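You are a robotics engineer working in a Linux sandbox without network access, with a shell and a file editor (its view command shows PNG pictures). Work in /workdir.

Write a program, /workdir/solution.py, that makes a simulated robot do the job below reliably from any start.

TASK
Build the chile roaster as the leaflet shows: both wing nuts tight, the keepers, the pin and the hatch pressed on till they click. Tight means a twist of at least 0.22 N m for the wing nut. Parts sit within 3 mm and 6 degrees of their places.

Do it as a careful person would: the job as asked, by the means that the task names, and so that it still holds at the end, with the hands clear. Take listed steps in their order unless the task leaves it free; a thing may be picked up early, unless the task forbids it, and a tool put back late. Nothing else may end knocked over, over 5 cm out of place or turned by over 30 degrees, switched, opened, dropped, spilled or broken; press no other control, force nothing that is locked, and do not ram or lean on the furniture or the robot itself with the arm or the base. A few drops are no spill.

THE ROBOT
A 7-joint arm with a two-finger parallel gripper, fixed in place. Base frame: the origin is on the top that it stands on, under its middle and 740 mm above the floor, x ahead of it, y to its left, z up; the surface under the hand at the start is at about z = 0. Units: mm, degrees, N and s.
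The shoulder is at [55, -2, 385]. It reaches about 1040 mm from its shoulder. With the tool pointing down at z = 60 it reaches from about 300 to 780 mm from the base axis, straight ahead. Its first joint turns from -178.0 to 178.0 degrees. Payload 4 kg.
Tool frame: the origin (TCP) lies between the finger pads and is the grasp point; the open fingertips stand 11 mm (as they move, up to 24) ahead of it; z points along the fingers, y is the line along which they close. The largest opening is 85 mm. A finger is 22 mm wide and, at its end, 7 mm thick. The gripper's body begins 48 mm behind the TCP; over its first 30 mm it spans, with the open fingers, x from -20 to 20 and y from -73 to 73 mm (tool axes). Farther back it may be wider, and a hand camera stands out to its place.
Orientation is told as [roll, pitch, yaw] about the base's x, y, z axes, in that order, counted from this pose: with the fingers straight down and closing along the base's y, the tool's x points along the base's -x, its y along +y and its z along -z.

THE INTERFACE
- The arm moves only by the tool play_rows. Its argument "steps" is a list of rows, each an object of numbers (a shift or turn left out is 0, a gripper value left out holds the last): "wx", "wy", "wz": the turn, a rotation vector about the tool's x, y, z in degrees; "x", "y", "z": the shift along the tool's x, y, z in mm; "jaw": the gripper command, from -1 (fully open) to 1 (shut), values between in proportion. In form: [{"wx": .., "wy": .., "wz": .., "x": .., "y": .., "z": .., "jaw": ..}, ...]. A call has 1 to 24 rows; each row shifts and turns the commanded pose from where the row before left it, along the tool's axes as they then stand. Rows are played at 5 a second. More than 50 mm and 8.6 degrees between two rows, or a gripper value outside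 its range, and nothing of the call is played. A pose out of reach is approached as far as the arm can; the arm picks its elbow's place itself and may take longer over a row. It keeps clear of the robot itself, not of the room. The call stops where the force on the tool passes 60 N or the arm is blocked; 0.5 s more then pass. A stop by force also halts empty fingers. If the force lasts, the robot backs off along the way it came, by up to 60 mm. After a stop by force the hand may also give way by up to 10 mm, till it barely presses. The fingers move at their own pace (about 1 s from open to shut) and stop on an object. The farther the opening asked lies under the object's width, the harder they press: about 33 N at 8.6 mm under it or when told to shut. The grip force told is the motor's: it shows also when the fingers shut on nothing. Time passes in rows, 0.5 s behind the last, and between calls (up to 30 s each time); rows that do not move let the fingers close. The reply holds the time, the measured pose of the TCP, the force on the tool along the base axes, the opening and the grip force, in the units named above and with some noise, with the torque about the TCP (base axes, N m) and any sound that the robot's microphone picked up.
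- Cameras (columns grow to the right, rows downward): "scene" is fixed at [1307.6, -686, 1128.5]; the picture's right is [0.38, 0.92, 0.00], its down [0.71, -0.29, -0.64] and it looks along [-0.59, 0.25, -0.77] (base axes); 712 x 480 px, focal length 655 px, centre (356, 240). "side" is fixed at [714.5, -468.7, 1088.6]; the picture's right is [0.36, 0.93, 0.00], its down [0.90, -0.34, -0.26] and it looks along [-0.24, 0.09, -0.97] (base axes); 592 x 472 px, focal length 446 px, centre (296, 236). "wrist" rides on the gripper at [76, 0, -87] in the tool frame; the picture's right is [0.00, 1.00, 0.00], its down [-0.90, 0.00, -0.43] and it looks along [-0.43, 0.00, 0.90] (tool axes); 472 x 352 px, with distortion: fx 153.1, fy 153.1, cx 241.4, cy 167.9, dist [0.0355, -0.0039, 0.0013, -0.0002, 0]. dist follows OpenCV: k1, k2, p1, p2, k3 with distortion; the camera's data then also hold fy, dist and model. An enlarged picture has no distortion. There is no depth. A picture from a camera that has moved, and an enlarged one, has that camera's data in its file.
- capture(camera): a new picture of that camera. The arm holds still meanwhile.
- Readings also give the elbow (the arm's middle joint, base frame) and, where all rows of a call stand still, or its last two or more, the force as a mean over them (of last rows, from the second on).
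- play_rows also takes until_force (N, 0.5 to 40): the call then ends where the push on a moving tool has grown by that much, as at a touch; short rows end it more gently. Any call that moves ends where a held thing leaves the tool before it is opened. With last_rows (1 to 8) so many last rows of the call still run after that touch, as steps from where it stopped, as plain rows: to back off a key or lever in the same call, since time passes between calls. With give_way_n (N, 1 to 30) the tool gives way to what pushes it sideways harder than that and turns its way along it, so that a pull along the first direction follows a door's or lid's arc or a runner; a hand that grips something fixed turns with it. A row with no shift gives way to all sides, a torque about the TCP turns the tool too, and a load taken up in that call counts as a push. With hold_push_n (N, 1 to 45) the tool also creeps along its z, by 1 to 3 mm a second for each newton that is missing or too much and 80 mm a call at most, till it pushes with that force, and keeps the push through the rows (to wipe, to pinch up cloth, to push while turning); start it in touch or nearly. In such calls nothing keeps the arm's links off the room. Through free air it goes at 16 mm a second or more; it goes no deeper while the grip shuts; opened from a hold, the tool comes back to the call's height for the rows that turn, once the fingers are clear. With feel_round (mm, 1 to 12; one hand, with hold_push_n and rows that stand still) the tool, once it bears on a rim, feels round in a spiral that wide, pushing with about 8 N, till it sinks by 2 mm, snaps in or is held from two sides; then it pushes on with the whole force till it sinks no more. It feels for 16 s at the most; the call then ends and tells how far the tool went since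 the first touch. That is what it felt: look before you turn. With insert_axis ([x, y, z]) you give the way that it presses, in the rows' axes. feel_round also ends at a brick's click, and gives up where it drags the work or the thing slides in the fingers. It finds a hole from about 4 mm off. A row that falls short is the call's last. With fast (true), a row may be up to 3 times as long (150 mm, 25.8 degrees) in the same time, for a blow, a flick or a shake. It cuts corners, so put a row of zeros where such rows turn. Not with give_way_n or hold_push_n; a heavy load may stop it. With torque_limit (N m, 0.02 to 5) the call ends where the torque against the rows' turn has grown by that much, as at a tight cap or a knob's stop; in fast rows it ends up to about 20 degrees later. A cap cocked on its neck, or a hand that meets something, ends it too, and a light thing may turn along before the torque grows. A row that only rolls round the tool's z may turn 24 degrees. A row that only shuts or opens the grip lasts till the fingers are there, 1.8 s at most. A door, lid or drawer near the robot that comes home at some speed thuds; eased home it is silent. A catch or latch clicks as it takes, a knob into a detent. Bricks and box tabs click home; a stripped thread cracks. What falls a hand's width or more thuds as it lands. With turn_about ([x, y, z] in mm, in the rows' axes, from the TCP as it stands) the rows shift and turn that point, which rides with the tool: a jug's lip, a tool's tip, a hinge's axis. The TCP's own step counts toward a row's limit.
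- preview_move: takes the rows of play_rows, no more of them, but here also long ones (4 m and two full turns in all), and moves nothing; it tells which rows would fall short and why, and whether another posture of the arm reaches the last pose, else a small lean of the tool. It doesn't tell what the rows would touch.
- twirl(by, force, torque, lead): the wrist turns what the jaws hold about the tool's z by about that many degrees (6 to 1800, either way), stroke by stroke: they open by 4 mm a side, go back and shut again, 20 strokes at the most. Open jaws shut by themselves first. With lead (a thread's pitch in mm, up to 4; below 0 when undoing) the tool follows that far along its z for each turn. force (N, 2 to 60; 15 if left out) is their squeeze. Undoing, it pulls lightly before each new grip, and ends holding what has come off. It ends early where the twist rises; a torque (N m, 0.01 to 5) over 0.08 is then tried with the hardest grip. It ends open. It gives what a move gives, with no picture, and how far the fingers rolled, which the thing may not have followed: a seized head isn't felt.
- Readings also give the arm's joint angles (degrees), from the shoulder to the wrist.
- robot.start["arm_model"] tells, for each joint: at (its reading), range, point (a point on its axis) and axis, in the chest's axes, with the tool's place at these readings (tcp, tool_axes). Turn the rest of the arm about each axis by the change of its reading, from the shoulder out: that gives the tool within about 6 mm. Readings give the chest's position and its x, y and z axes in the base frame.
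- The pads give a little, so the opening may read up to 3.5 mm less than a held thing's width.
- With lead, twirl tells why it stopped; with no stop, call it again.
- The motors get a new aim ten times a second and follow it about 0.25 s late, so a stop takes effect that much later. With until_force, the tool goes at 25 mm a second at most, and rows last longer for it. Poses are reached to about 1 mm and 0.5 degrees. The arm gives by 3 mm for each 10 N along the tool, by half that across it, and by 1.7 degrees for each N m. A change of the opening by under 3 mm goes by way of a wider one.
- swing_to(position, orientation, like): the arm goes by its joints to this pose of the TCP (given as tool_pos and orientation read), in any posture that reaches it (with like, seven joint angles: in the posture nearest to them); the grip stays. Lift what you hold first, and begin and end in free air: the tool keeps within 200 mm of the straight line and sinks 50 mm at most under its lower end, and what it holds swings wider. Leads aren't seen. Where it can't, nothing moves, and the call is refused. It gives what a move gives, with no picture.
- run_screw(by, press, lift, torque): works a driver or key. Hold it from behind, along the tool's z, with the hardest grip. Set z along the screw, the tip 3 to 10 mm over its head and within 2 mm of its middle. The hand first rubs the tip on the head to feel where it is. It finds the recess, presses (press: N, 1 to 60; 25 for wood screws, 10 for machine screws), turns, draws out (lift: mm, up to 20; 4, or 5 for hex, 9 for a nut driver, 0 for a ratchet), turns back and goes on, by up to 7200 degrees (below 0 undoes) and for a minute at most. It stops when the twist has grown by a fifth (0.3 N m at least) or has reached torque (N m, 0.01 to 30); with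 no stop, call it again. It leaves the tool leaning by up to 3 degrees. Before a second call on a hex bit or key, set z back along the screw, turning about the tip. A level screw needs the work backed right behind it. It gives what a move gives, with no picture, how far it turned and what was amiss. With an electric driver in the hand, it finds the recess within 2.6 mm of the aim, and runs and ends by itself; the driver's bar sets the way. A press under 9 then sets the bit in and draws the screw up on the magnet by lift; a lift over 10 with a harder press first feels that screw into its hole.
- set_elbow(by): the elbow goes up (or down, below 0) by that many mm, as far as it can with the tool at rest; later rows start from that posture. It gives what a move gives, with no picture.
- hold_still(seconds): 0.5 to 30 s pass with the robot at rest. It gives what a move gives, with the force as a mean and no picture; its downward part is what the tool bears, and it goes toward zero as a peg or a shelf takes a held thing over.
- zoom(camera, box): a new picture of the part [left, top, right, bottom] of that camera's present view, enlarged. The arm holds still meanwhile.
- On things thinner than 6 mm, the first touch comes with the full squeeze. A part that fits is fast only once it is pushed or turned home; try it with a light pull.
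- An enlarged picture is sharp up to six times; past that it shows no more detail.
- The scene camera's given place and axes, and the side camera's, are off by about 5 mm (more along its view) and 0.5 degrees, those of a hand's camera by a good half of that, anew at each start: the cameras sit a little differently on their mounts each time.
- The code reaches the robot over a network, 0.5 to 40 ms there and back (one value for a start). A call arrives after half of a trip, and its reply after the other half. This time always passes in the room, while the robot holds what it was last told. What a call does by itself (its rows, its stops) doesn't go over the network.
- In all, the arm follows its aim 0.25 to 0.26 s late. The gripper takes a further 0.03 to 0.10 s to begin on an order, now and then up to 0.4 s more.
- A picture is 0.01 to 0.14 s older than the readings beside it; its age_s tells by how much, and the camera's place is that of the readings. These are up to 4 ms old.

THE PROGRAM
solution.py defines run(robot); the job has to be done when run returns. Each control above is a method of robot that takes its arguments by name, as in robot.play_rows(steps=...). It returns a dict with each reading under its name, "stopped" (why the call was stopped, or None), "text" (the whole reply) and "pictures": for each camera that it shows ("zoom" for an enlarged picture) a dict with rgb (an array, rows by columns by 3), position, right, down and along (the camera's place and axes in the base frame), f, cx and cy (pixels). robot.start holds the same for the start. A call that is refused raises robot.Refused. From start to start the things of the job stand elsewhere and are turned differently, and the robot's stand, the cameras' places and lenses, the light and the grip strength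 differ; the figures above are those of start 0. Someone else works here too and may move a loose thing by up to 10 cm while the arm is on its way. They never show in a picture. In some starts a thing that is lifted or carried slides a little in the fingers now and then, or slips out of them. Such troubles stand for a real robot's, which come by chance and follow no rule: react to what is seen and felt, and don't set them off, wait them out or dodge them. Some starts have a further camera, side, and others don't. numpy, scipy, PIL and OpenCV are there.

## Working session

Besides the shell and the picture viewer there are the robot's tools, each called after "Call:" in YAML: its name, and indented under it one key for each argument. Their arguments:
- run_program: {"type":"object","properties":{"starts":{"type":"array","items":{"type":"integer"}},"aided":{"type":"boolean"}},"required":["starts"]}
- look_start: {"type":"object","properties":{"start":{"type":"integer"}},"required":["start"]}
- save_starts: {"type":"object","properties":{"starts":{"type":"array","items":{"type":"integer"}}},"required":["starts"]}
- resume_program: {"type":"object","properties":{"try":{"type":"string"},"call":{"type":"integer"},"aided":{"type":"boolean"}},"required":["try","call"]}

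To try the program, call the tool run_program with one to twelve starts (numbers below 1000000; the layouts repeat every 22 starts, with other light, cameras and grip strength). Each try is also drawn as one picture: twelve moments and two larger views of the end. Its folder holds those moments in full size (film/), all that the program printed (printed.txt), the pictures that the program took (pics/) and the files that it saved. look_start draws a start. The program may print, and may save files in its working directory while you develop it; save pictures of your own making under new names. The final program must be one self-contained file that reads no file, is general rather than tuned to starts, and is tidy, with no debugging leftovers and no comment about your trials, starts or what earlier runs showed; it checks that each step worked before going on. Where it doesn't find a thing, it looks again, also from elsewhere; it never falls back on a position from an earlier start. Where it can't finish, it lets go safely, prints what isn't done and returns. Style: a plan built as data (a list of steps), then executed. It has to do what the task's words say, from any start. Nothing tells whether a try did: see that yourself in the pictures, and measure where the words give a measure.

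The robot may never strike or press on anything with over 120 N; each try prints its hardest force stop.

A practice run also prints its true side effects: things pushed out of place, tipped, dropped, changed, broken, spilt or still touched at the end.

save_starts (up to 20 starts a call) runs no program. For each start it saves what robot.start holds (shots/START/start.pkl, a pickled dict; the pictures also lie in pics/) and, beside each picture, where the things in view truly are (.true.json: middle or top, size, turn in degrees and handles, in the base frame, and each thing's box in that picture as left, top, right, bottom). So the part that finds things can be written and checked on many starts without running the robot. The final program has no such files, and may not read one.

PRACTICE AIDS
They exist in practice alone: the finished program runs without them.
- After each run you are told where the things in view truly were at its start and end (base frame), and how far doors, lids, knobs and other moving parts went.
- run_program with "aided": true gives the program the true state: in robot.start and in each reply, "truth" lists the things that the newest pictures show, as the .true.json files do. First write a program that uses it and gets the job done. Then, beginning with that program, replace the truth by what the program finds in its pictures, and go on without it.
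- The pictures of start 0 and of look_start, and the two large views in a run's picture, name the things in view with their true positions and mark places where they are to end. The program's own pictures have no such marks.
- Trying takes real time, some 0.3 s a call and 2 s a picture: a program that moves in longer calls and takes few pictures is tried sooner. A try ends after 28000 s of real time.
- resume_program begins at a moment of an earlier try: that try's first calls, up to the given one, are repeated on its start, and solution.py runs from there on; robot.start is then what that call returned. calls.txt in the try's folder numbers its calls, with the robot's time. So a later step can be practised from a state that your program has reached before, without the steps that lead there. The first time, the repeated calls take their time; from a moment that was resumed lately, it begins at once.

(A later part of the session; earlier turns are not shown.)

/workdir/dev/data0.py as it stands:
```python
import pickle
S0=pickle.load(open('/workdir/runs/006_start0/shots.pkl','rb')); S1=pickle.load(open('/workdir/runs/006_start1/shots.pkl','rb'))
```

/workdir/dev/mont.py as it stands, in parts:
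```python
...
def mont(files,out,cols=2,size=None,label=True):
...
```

View /tmp/a.png

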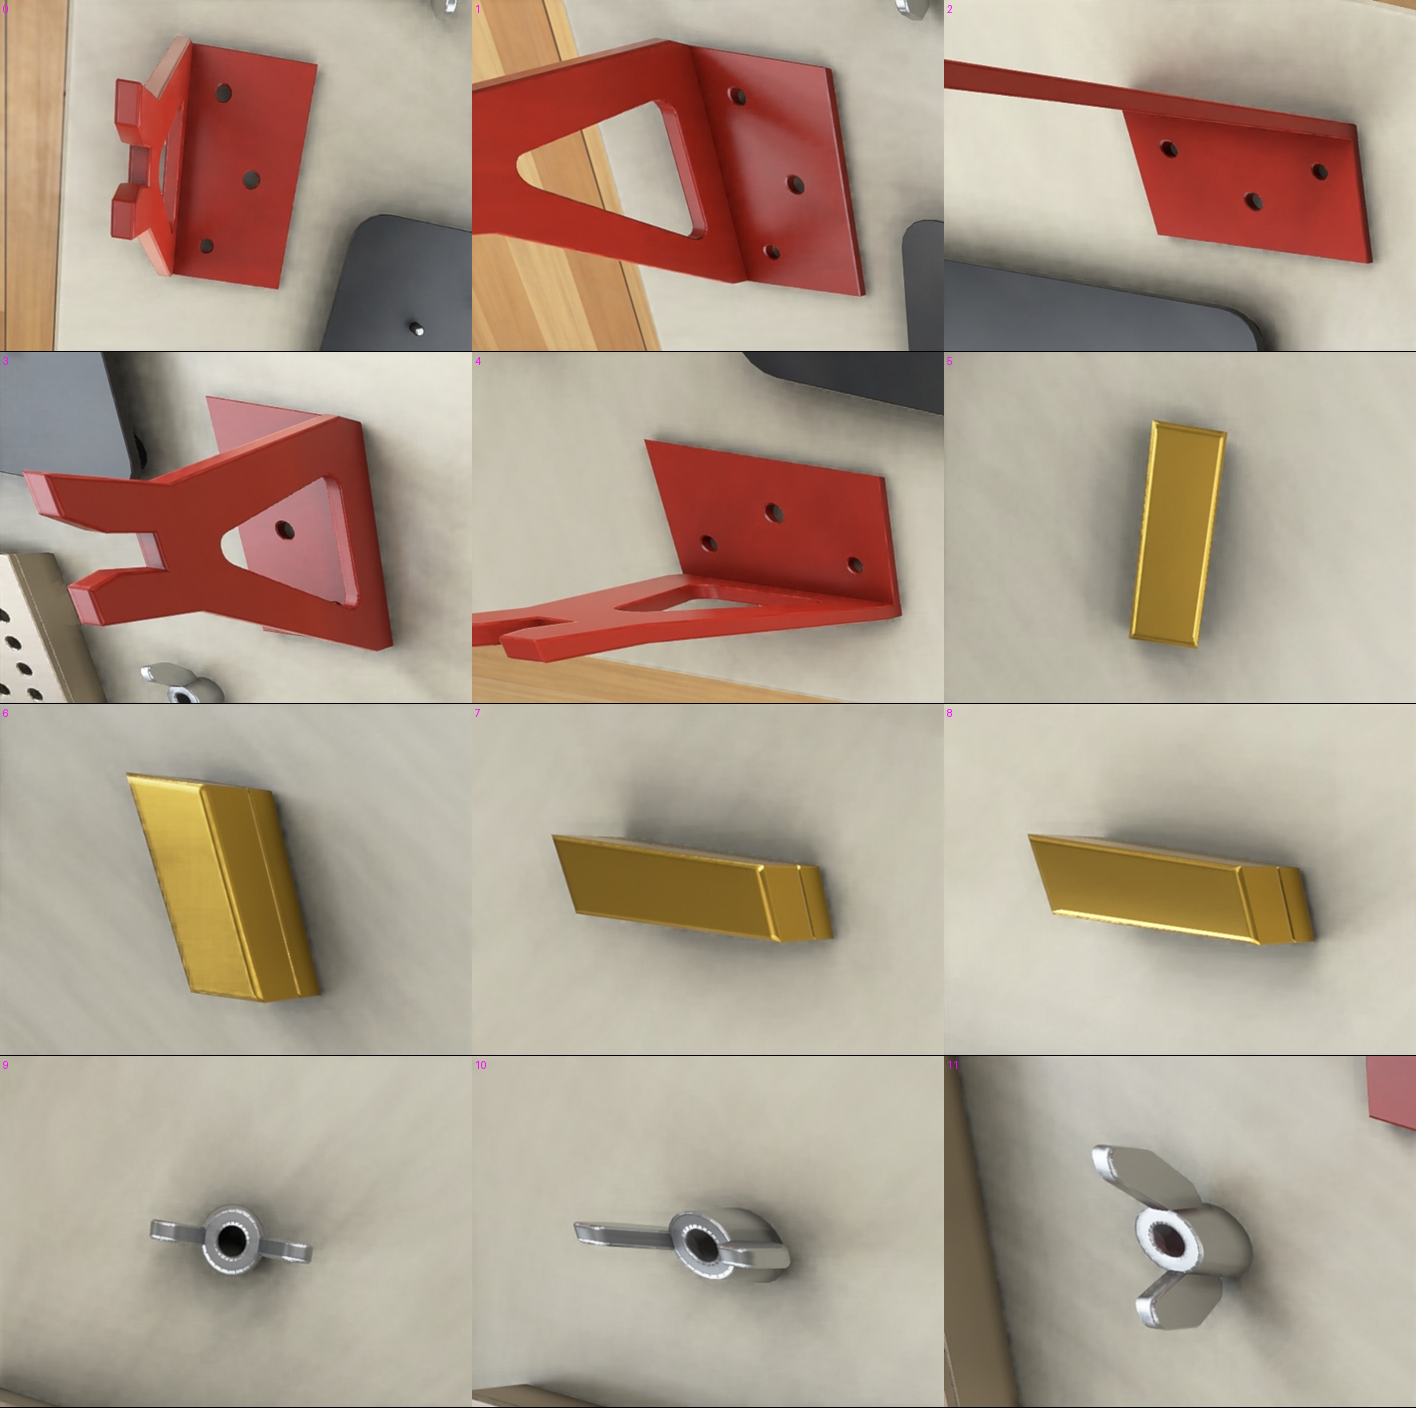

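View /tmp/b.png

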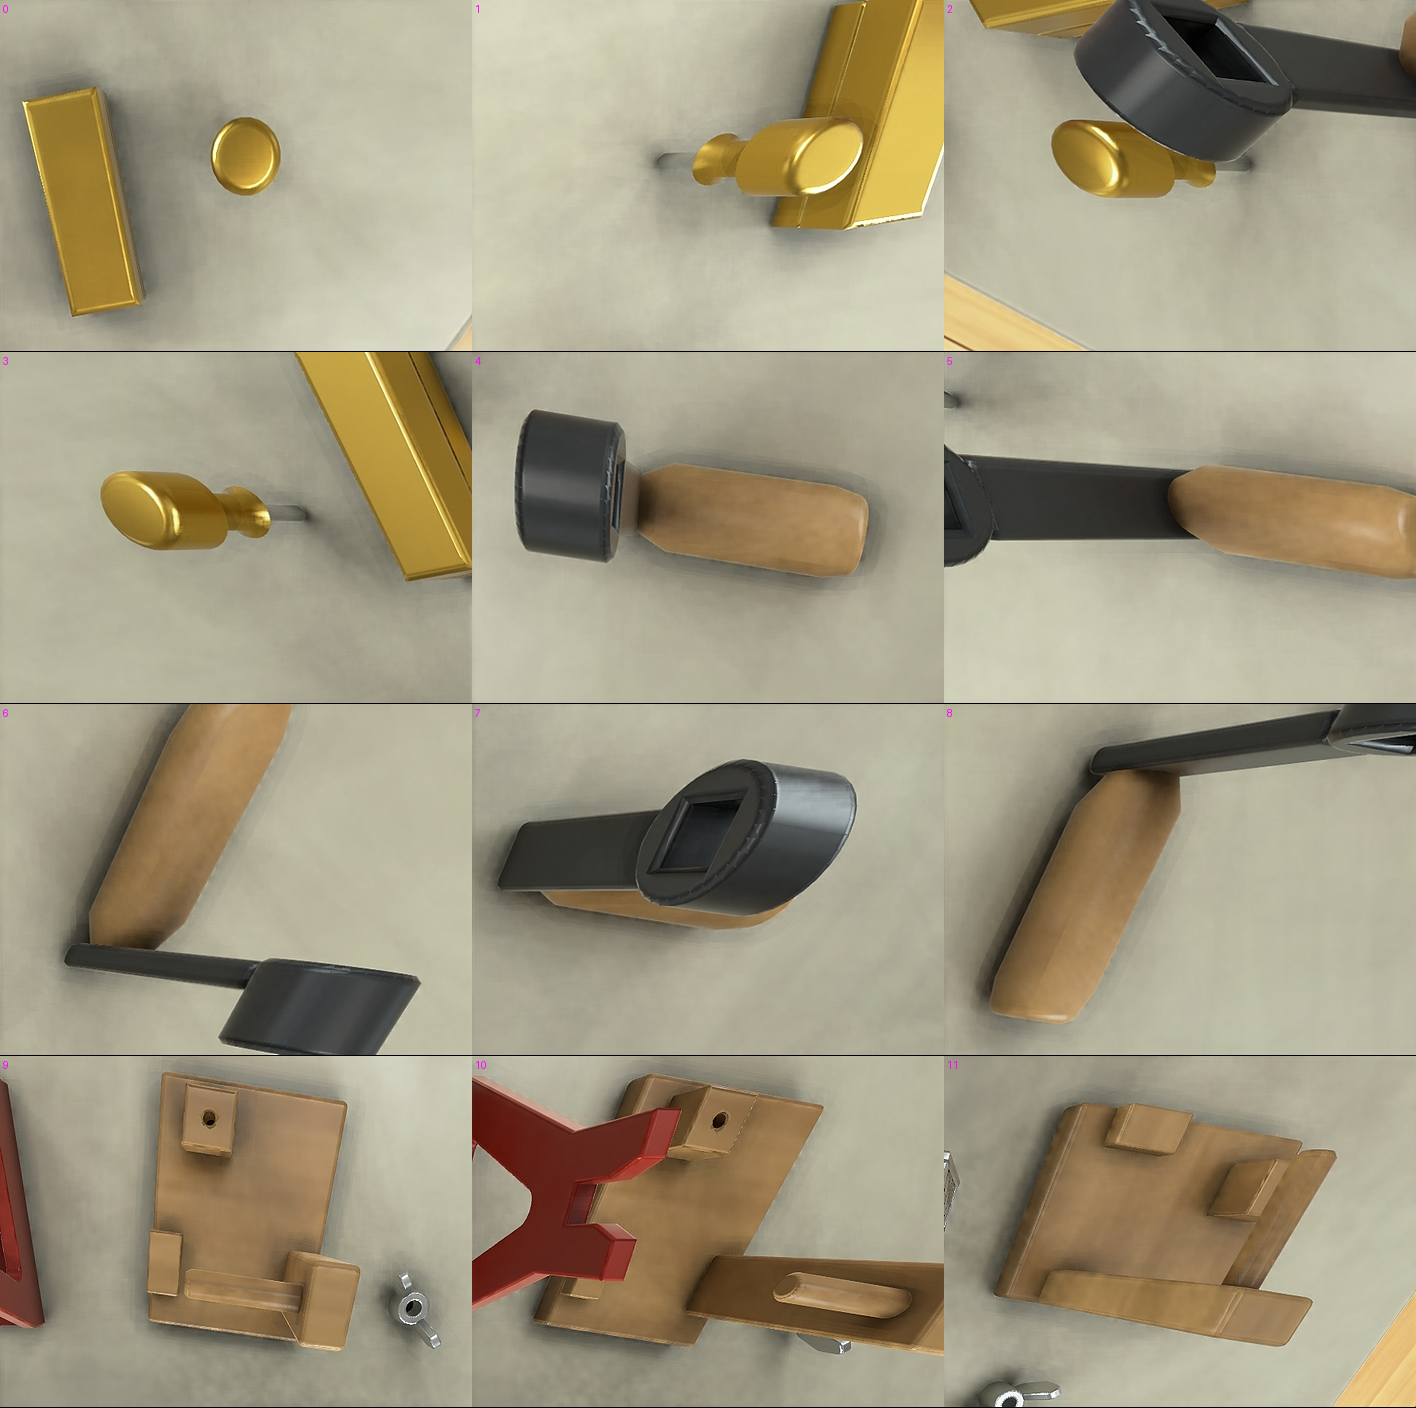

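```bash
cd /workdir/dev; python3 -c "
from data0 import *; from mont import mont
mont([s['rgb'] for s in S0[13:22]+S1[14:20]],'/tmp/a.png',3,(472,352))
"
```

```text
(no output)
```

View /tmp/a.png

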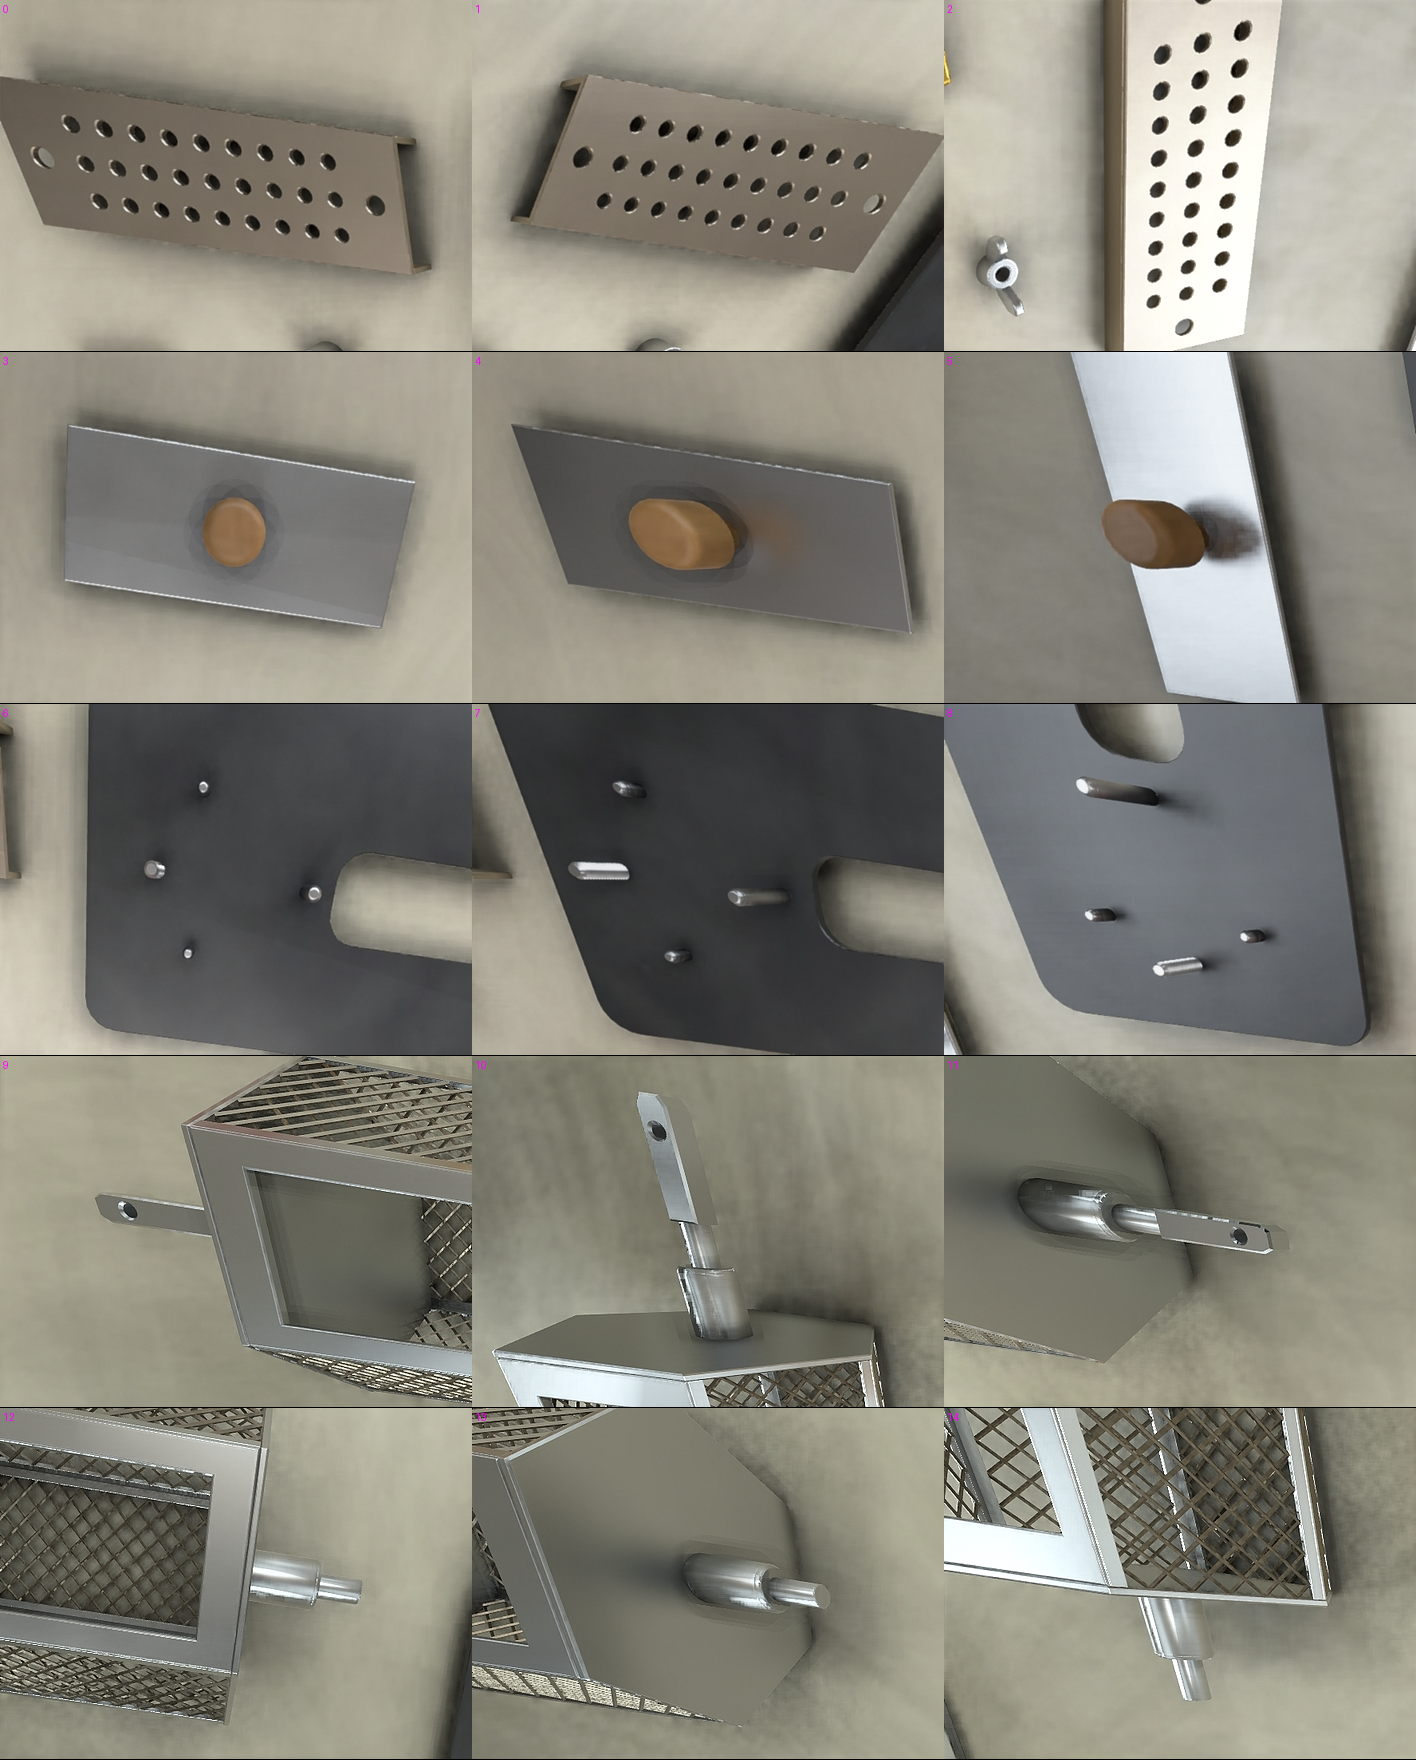

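```bash
cd /workdir/dev; cat > tri.py <<'EOF'
from data0 import *; from lib0 import *
np.set_printoptions(precision=1,suppress=True)
def ray(s,u):
    d=s['along']+s['right']*(u[0]-s['cx'])/s['f']+s['down']*(u[1]-s['cy'])/s['f']; return s['position'],d/np.linalg.norm(d)
def tri(S,obs):
    A=0;b=0
    for i,u in obs:
        u=(u[0]%472,u[1]%352); c,d=ray(S[i],u); P=np.eye(3)-np.outer(d,d); A=A+P; b=b+P@c
    return np.linalg.solve(A,b)
def onz(S,i,u,z):
    c,d=ray(S[i],(u[0]%472,u[1]%352)); return c+d*(z-c[2])/d[2]
def loc(X,c,yaw): return rv([0,0,-yaw])@(X-[c[0],c[1],0])
U=lambda X:loc(X,(304,-410),93)
print('stud hole',U(tri(S0,[(0,(251,180)),(1,(795,184)),(2,(1254,201)),(4,(773,512)),(3,(284,529))])))
print('A',U(tri(S0,[(0,(223,93)),(1,(738,97)),(2,(1319,172)),(4,(709,543))])))
print('B',U(tri(S0,[(0,(206,245)),(1,(771,251)),(2,(1169,149)),(4,(855,565))])))
for u in[(317,65),(279,289),(192,44),(174,272)]: print('foot',U(onz(S0,0,u,6)))
for u in[(116,79),(140,82),(112,236),(133,240),(115,122),(113,200)]: print('top',U(onz(S0,0,u,112)))
def onx(S,i,u,c,yaw,x,ax=0):
    p,d=ray(S[i],(u[0]%472,u[1]%352)); p=loc(p,c,yaw); d=rv([0,0,-yaw])@d; return p+d*(x-p[ax])/d[ax]
for u in[(46,473),(61,512),(85,519),(138,532),(150,565),(100,580),(84,590),(102,625),(172,484),(205,612),(362,423),(392,645),(221,545),(335,475),(360,603)]: print('back',u,onx(S0,3,u,(304,-410),93,-28))
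B=lambda X:loc(X,(460,-285),0)
print('stud top',B(tri(S0,[(19,(153,869)),(20,(575,869)),(21,(1160,969))])),'bot',B(tri(S0,[(20,(622,872)),(21,(1196,965))])))
print('post top',B(tri(S0,[(19,(315,893)),(20,(734,896)),(21,(1083,785))])),'bot',B(tri(S0,[(20,(783,898)),(21,(1153,798))])))
print('dowel top',B(tri(S0,[(19,(203,787)),(20,(618,786)),(21,(1090,915))])),B(tri(S0,[(19,(188,953)),(20,(669,955)),(21,(1245,936))])))
for u in[(89,720),(86,990),(130,1031),(330,915),(375,853),(360,947)]: print('base',B(onz(S0,19,u,13)))
P=lambda X:loc(X,(198,-271),1)
for u in[(375,205),(43,157),(328,161),(335,199),(342,235),(296,157),(71,124),(395,136),(411,273)]: print('spr',P(onz(S0,13,u,16)))
H=lambda X:loc(X,(284,-131),-4)
print('hatch',H(tri(S0,[(16,(69,425)),(17,(512,424))])),H(tri(S0,[(16,(414,482)),(17,(891,484))])),H(tri(S0,[(16,(382,627)),(17,(909,631))])))
print('knob',H(onz(S0,16,(203,532),27)),H(onz(S0,16,(266,532),27)))
D=lambda X:loc(X,(145,292),-178)
for i,u in[(14,(184,1127)),(14,(242,1344)),(14,(243,1168)),(14,(283,1325)),(17,(268,1449)),(17,(237,1674)),(17,(213,1474)),(17,(196,1640))]: print('drum',D(onz(S1,i,u,92)))
print('hole',D(tri(S1,[(14,(127,1211)),(15,(657,1131)),(16,(1239,1237))])))
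for i,u in[(15,(648,1093)),(15,(686,1223)),(15,(705,1268)),(15,(722,1330)),(17,(362,1592)),(17,(318,1585)),(17,(290,1556)),(17,(285,1605)),(17,(345,1578)),(17,(343,1603))]: print('axle',u,D(onz(S1,i,u,46+(4 if i==15 and u[1]<1250 else 0))))
N=lambda X:loc(X,(219,-348),-169)
for u in[(1094,1146),(1112,1147),(1150,1150),(1190,1175),(1200,1200),(1170,1208),(1105,1182),(1168,1240),(1225,1255)]: print('nut',u,onx(S0,11,u,(219,-348),-169,0,1))
Q=lambda X:loc(X,(95,440),180)
for u in[(162,1073),(346,1104),(148,1320)]: print('holder',Q(onz(S1,9,u,12)))
print('hole',Q(tri(S1,[(9,(209,1118)),(10,(719,1121))])),'peg tip',Q(tri(S1,[(9,(186,1284)),(10,(788,1287)),(11,(1318,1152))])),'post',Q(onz(S1,9,(312,1260),92)),Q(onz(S1,9,(360,1266),92)),Q(onz(S1,9,(346,1349),92)))
print('rest',Q(tri(S1,[(9,(181,1232)),(11,(1119,1143))])),Q(tri(S1,[(9,(178,1296)),(11,(1119,1143))])),Q(tri(S1,[(9,(149,1292)),(11,(1134,1104))])),Q(tri(S1,[(9,(150,1230)),(11,(1192,1112))])))
for t in [t for t in pickle.load(open('../shots/1/start.pkl','rb')).get('truth',[])]: print(t)
EOF
python3 tri.py; grep -ho '"name": "c[hr][ia][ln][ek] [rh][^}]*' ../shots/1/pics/*.true.json | sort -u | cut -c1-170
```

```text
stud hole [6.9 0.1 5.8]
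A [-8.9 29.1  5.6]
B [ -9.1 -30.2   5.9]
foot [25.4 42.9  6. ]
foot [ 26.1 -45.6   6. ]
foot [-24.1  42.7   6. ]
foot [-23.3 -44.8   6. ]
top [-29.5  15.8 112. ]
top [-24.2  15.9 112. ]
top [-29.1 -17.5 112. ]
top [-23.9 -17.7 112. ]
top [-29.4   7.4 112. ]
top [-29.2  -9.2 112. ]
back (46, 473) [-28.  -14.8 111.2]
back (61, 512) [-28.   -6.8 111.2]
back (85, 519) [-28.   -5.4 106.9]
back (138, 532) [-28.   -2.4  95.9]
back (150, 565) [-28.    5.7  95.6]
back (100, 580) [-28.    8.5 108.4]
back (84, 590) [-28.   10.4 112.5]
back (102, 625) [-28.   19.  111.6]
back (172, 484) [-28.  -14.4  83.2]
back (205, 612) [-28.   19.7  84.5]
back (362, 423) [-28.  -41.7  -0.7]
back (392, 645) [-28.   47.    0.9]
back (221, 545) [-28.    1.4  73.6]
back (335, 475) [-28.  -21.8  19.5]
back (360, 603) [-28.   25.7  17.6]
stud top [-126.7   -1.9   31.5] bot [-127.4   -2.1   15.1]
post top [-65.3  -1.7  38.5] bot [-65.9  -2.7  15. ]
dowel top [-111.3   27.9   22.4] [-111.   -31.5   22.6]
base [-155.9   43.5   13. ]
base [-155.8  -55.5   13. ]
base [-135.2  -71.7   13. ]
base [-53.4  -9.5  13. ]
base [-40.5  15.7  13. ]
base [-37.7 -20.4  13. ]
spr [62.7 -2.1 16. ]
spr [-64.9  -2.4  16. ]
spr [46.9 12.  16. ]
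spr [46.9 -2.1 16. ]
spr [ 47.  -16.2  16. ]
spr [34.6 11.7 16. ]
spr [-49.1  11.3  16. ]
spr [74.7 24.8 16. ]
spr [ 73.6 -28.2  16. ]
hatch [-58.5  20.9   7.4] [56.3 20.7  6. ] [ 56.2 -26.1   8.2]
knob [-11.   -3.9  27. ] [ 8.7 -1.1 27. ]
drum [ 47.6 -30.   92. ]
drum [48.5 23.3 92. ]
drum [ 35.7 -22.9  92. ]
drum [35.4 16.1 92. ]
drum [-84.2 -30.2  92. ]
drum [-84.   23.7  92. ]
drum [-71.5 -23.3  92. ]
drum [-71.3  16.1  92. ]
hole [113.    0.1  52.1]
axle (648, 1093) [124.9   1.7  50. ]
axle (686, 1223) [88.3  1.2 50. ]
axle (705, 1268) [73.5  2.6 46. ]
axle (722, 1330) [51.6  2.7 46. ]
axle (362, 1592) [-124.8   -3.4   46. ]
axle (318, 1585) [-109.    -3.5   46. ]
axle (290, 1556) [-97.5 -11.   46. ]
axle (285, 1605) [-98.6   4.5  46. ]
axle (345, 1578) [-117.9   -6.9   46. ]
axle (343, 1603) [-119.    1.   46.]
nut (1094, 1146) [-15.    0.   22.8]
nut (1112, 1147) [-15.1  -0.   19.1]
nut (1150, 1150) [-15.1   0.   10.9]
nut (1190, 1175) [-10.7  -0.    2.9]
nut (1200, 1200) [-5.7 -0.   2.1]
nut (1170, 1208) [-3.9  0.  10. ]
nut (1105, 1182) [-8.4  0.  22.8]
nut (1168, 1240) [ 2.5  0.  12.5]
nut (1225, 1255) [ 5.8  0.  -0.7]
holder [ 33.9 -48.1  12. ]
holder [-35.4 -48.1  12. ]
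holder [33.9 41.  12. ]
hole [ 13.9 -33.8  30.4] peg tip [14.5 17.1 82.9] post [-22.3   4.5  92. ] [-35.8   4.2  92. ] [-37.1  27.1  92. ]
rest [ 29.6   5.  -13.5] [23.7 28.6 19.5] [35.9 28.8 18.5] [37.2  5.1 16.6]
"name": "chile roaster leaflet", "centre": [453.0, 34.0, 133.0], "size": [420.0, 193.0, 265.0], "yaw": 176.0, "tilt": 0, "foot_top_z": [0.0, 265.0], "box": [-16, 2, 193, 
"name": "chile roaster leaflet", "centre": [453.0, 34.0, 133.0], "size": [420.0, 193.0, 265.0], "yaw": 176.0, "tilt": 0, "foot_top_z": [0.0, 265.0], "box": [202, 0, 403, 
"name": "chile roaster leaflet", "centre": [453.0, 34.0, 133.0], "size": [420.0, 193.0, 265.0], "yaw": 176.0, "tilt": 0, "foot_top_z": [0.0, 265.0], "box": [408, 55, 628,
"name": "crank holder", "centre": [95.0, 440.0, 46.0], "size": [70.0, 90.0, 92.0], "yaw": 180.0, "tilt": 0, "foot_top_z": [0.0, 92.0]
"name": "crank holder", "centre": [95.0, 440.0, 46.0], "size": [70.0, 90.0, 92.0], "yaw": 180.0, "tilt": 0, "foot_top_z": [0.0, 92.0], "box": [416, 235, 451, 282]
"name": "crank holder", "centre": [95.0, 440.0, 46.0], "size": [70.0, 90.0, 92.0], "yaw": 180.0, "tilt": 0, "foot_top_z": [0.0, 92.0], "box": [457, 330, 523, 410]
```

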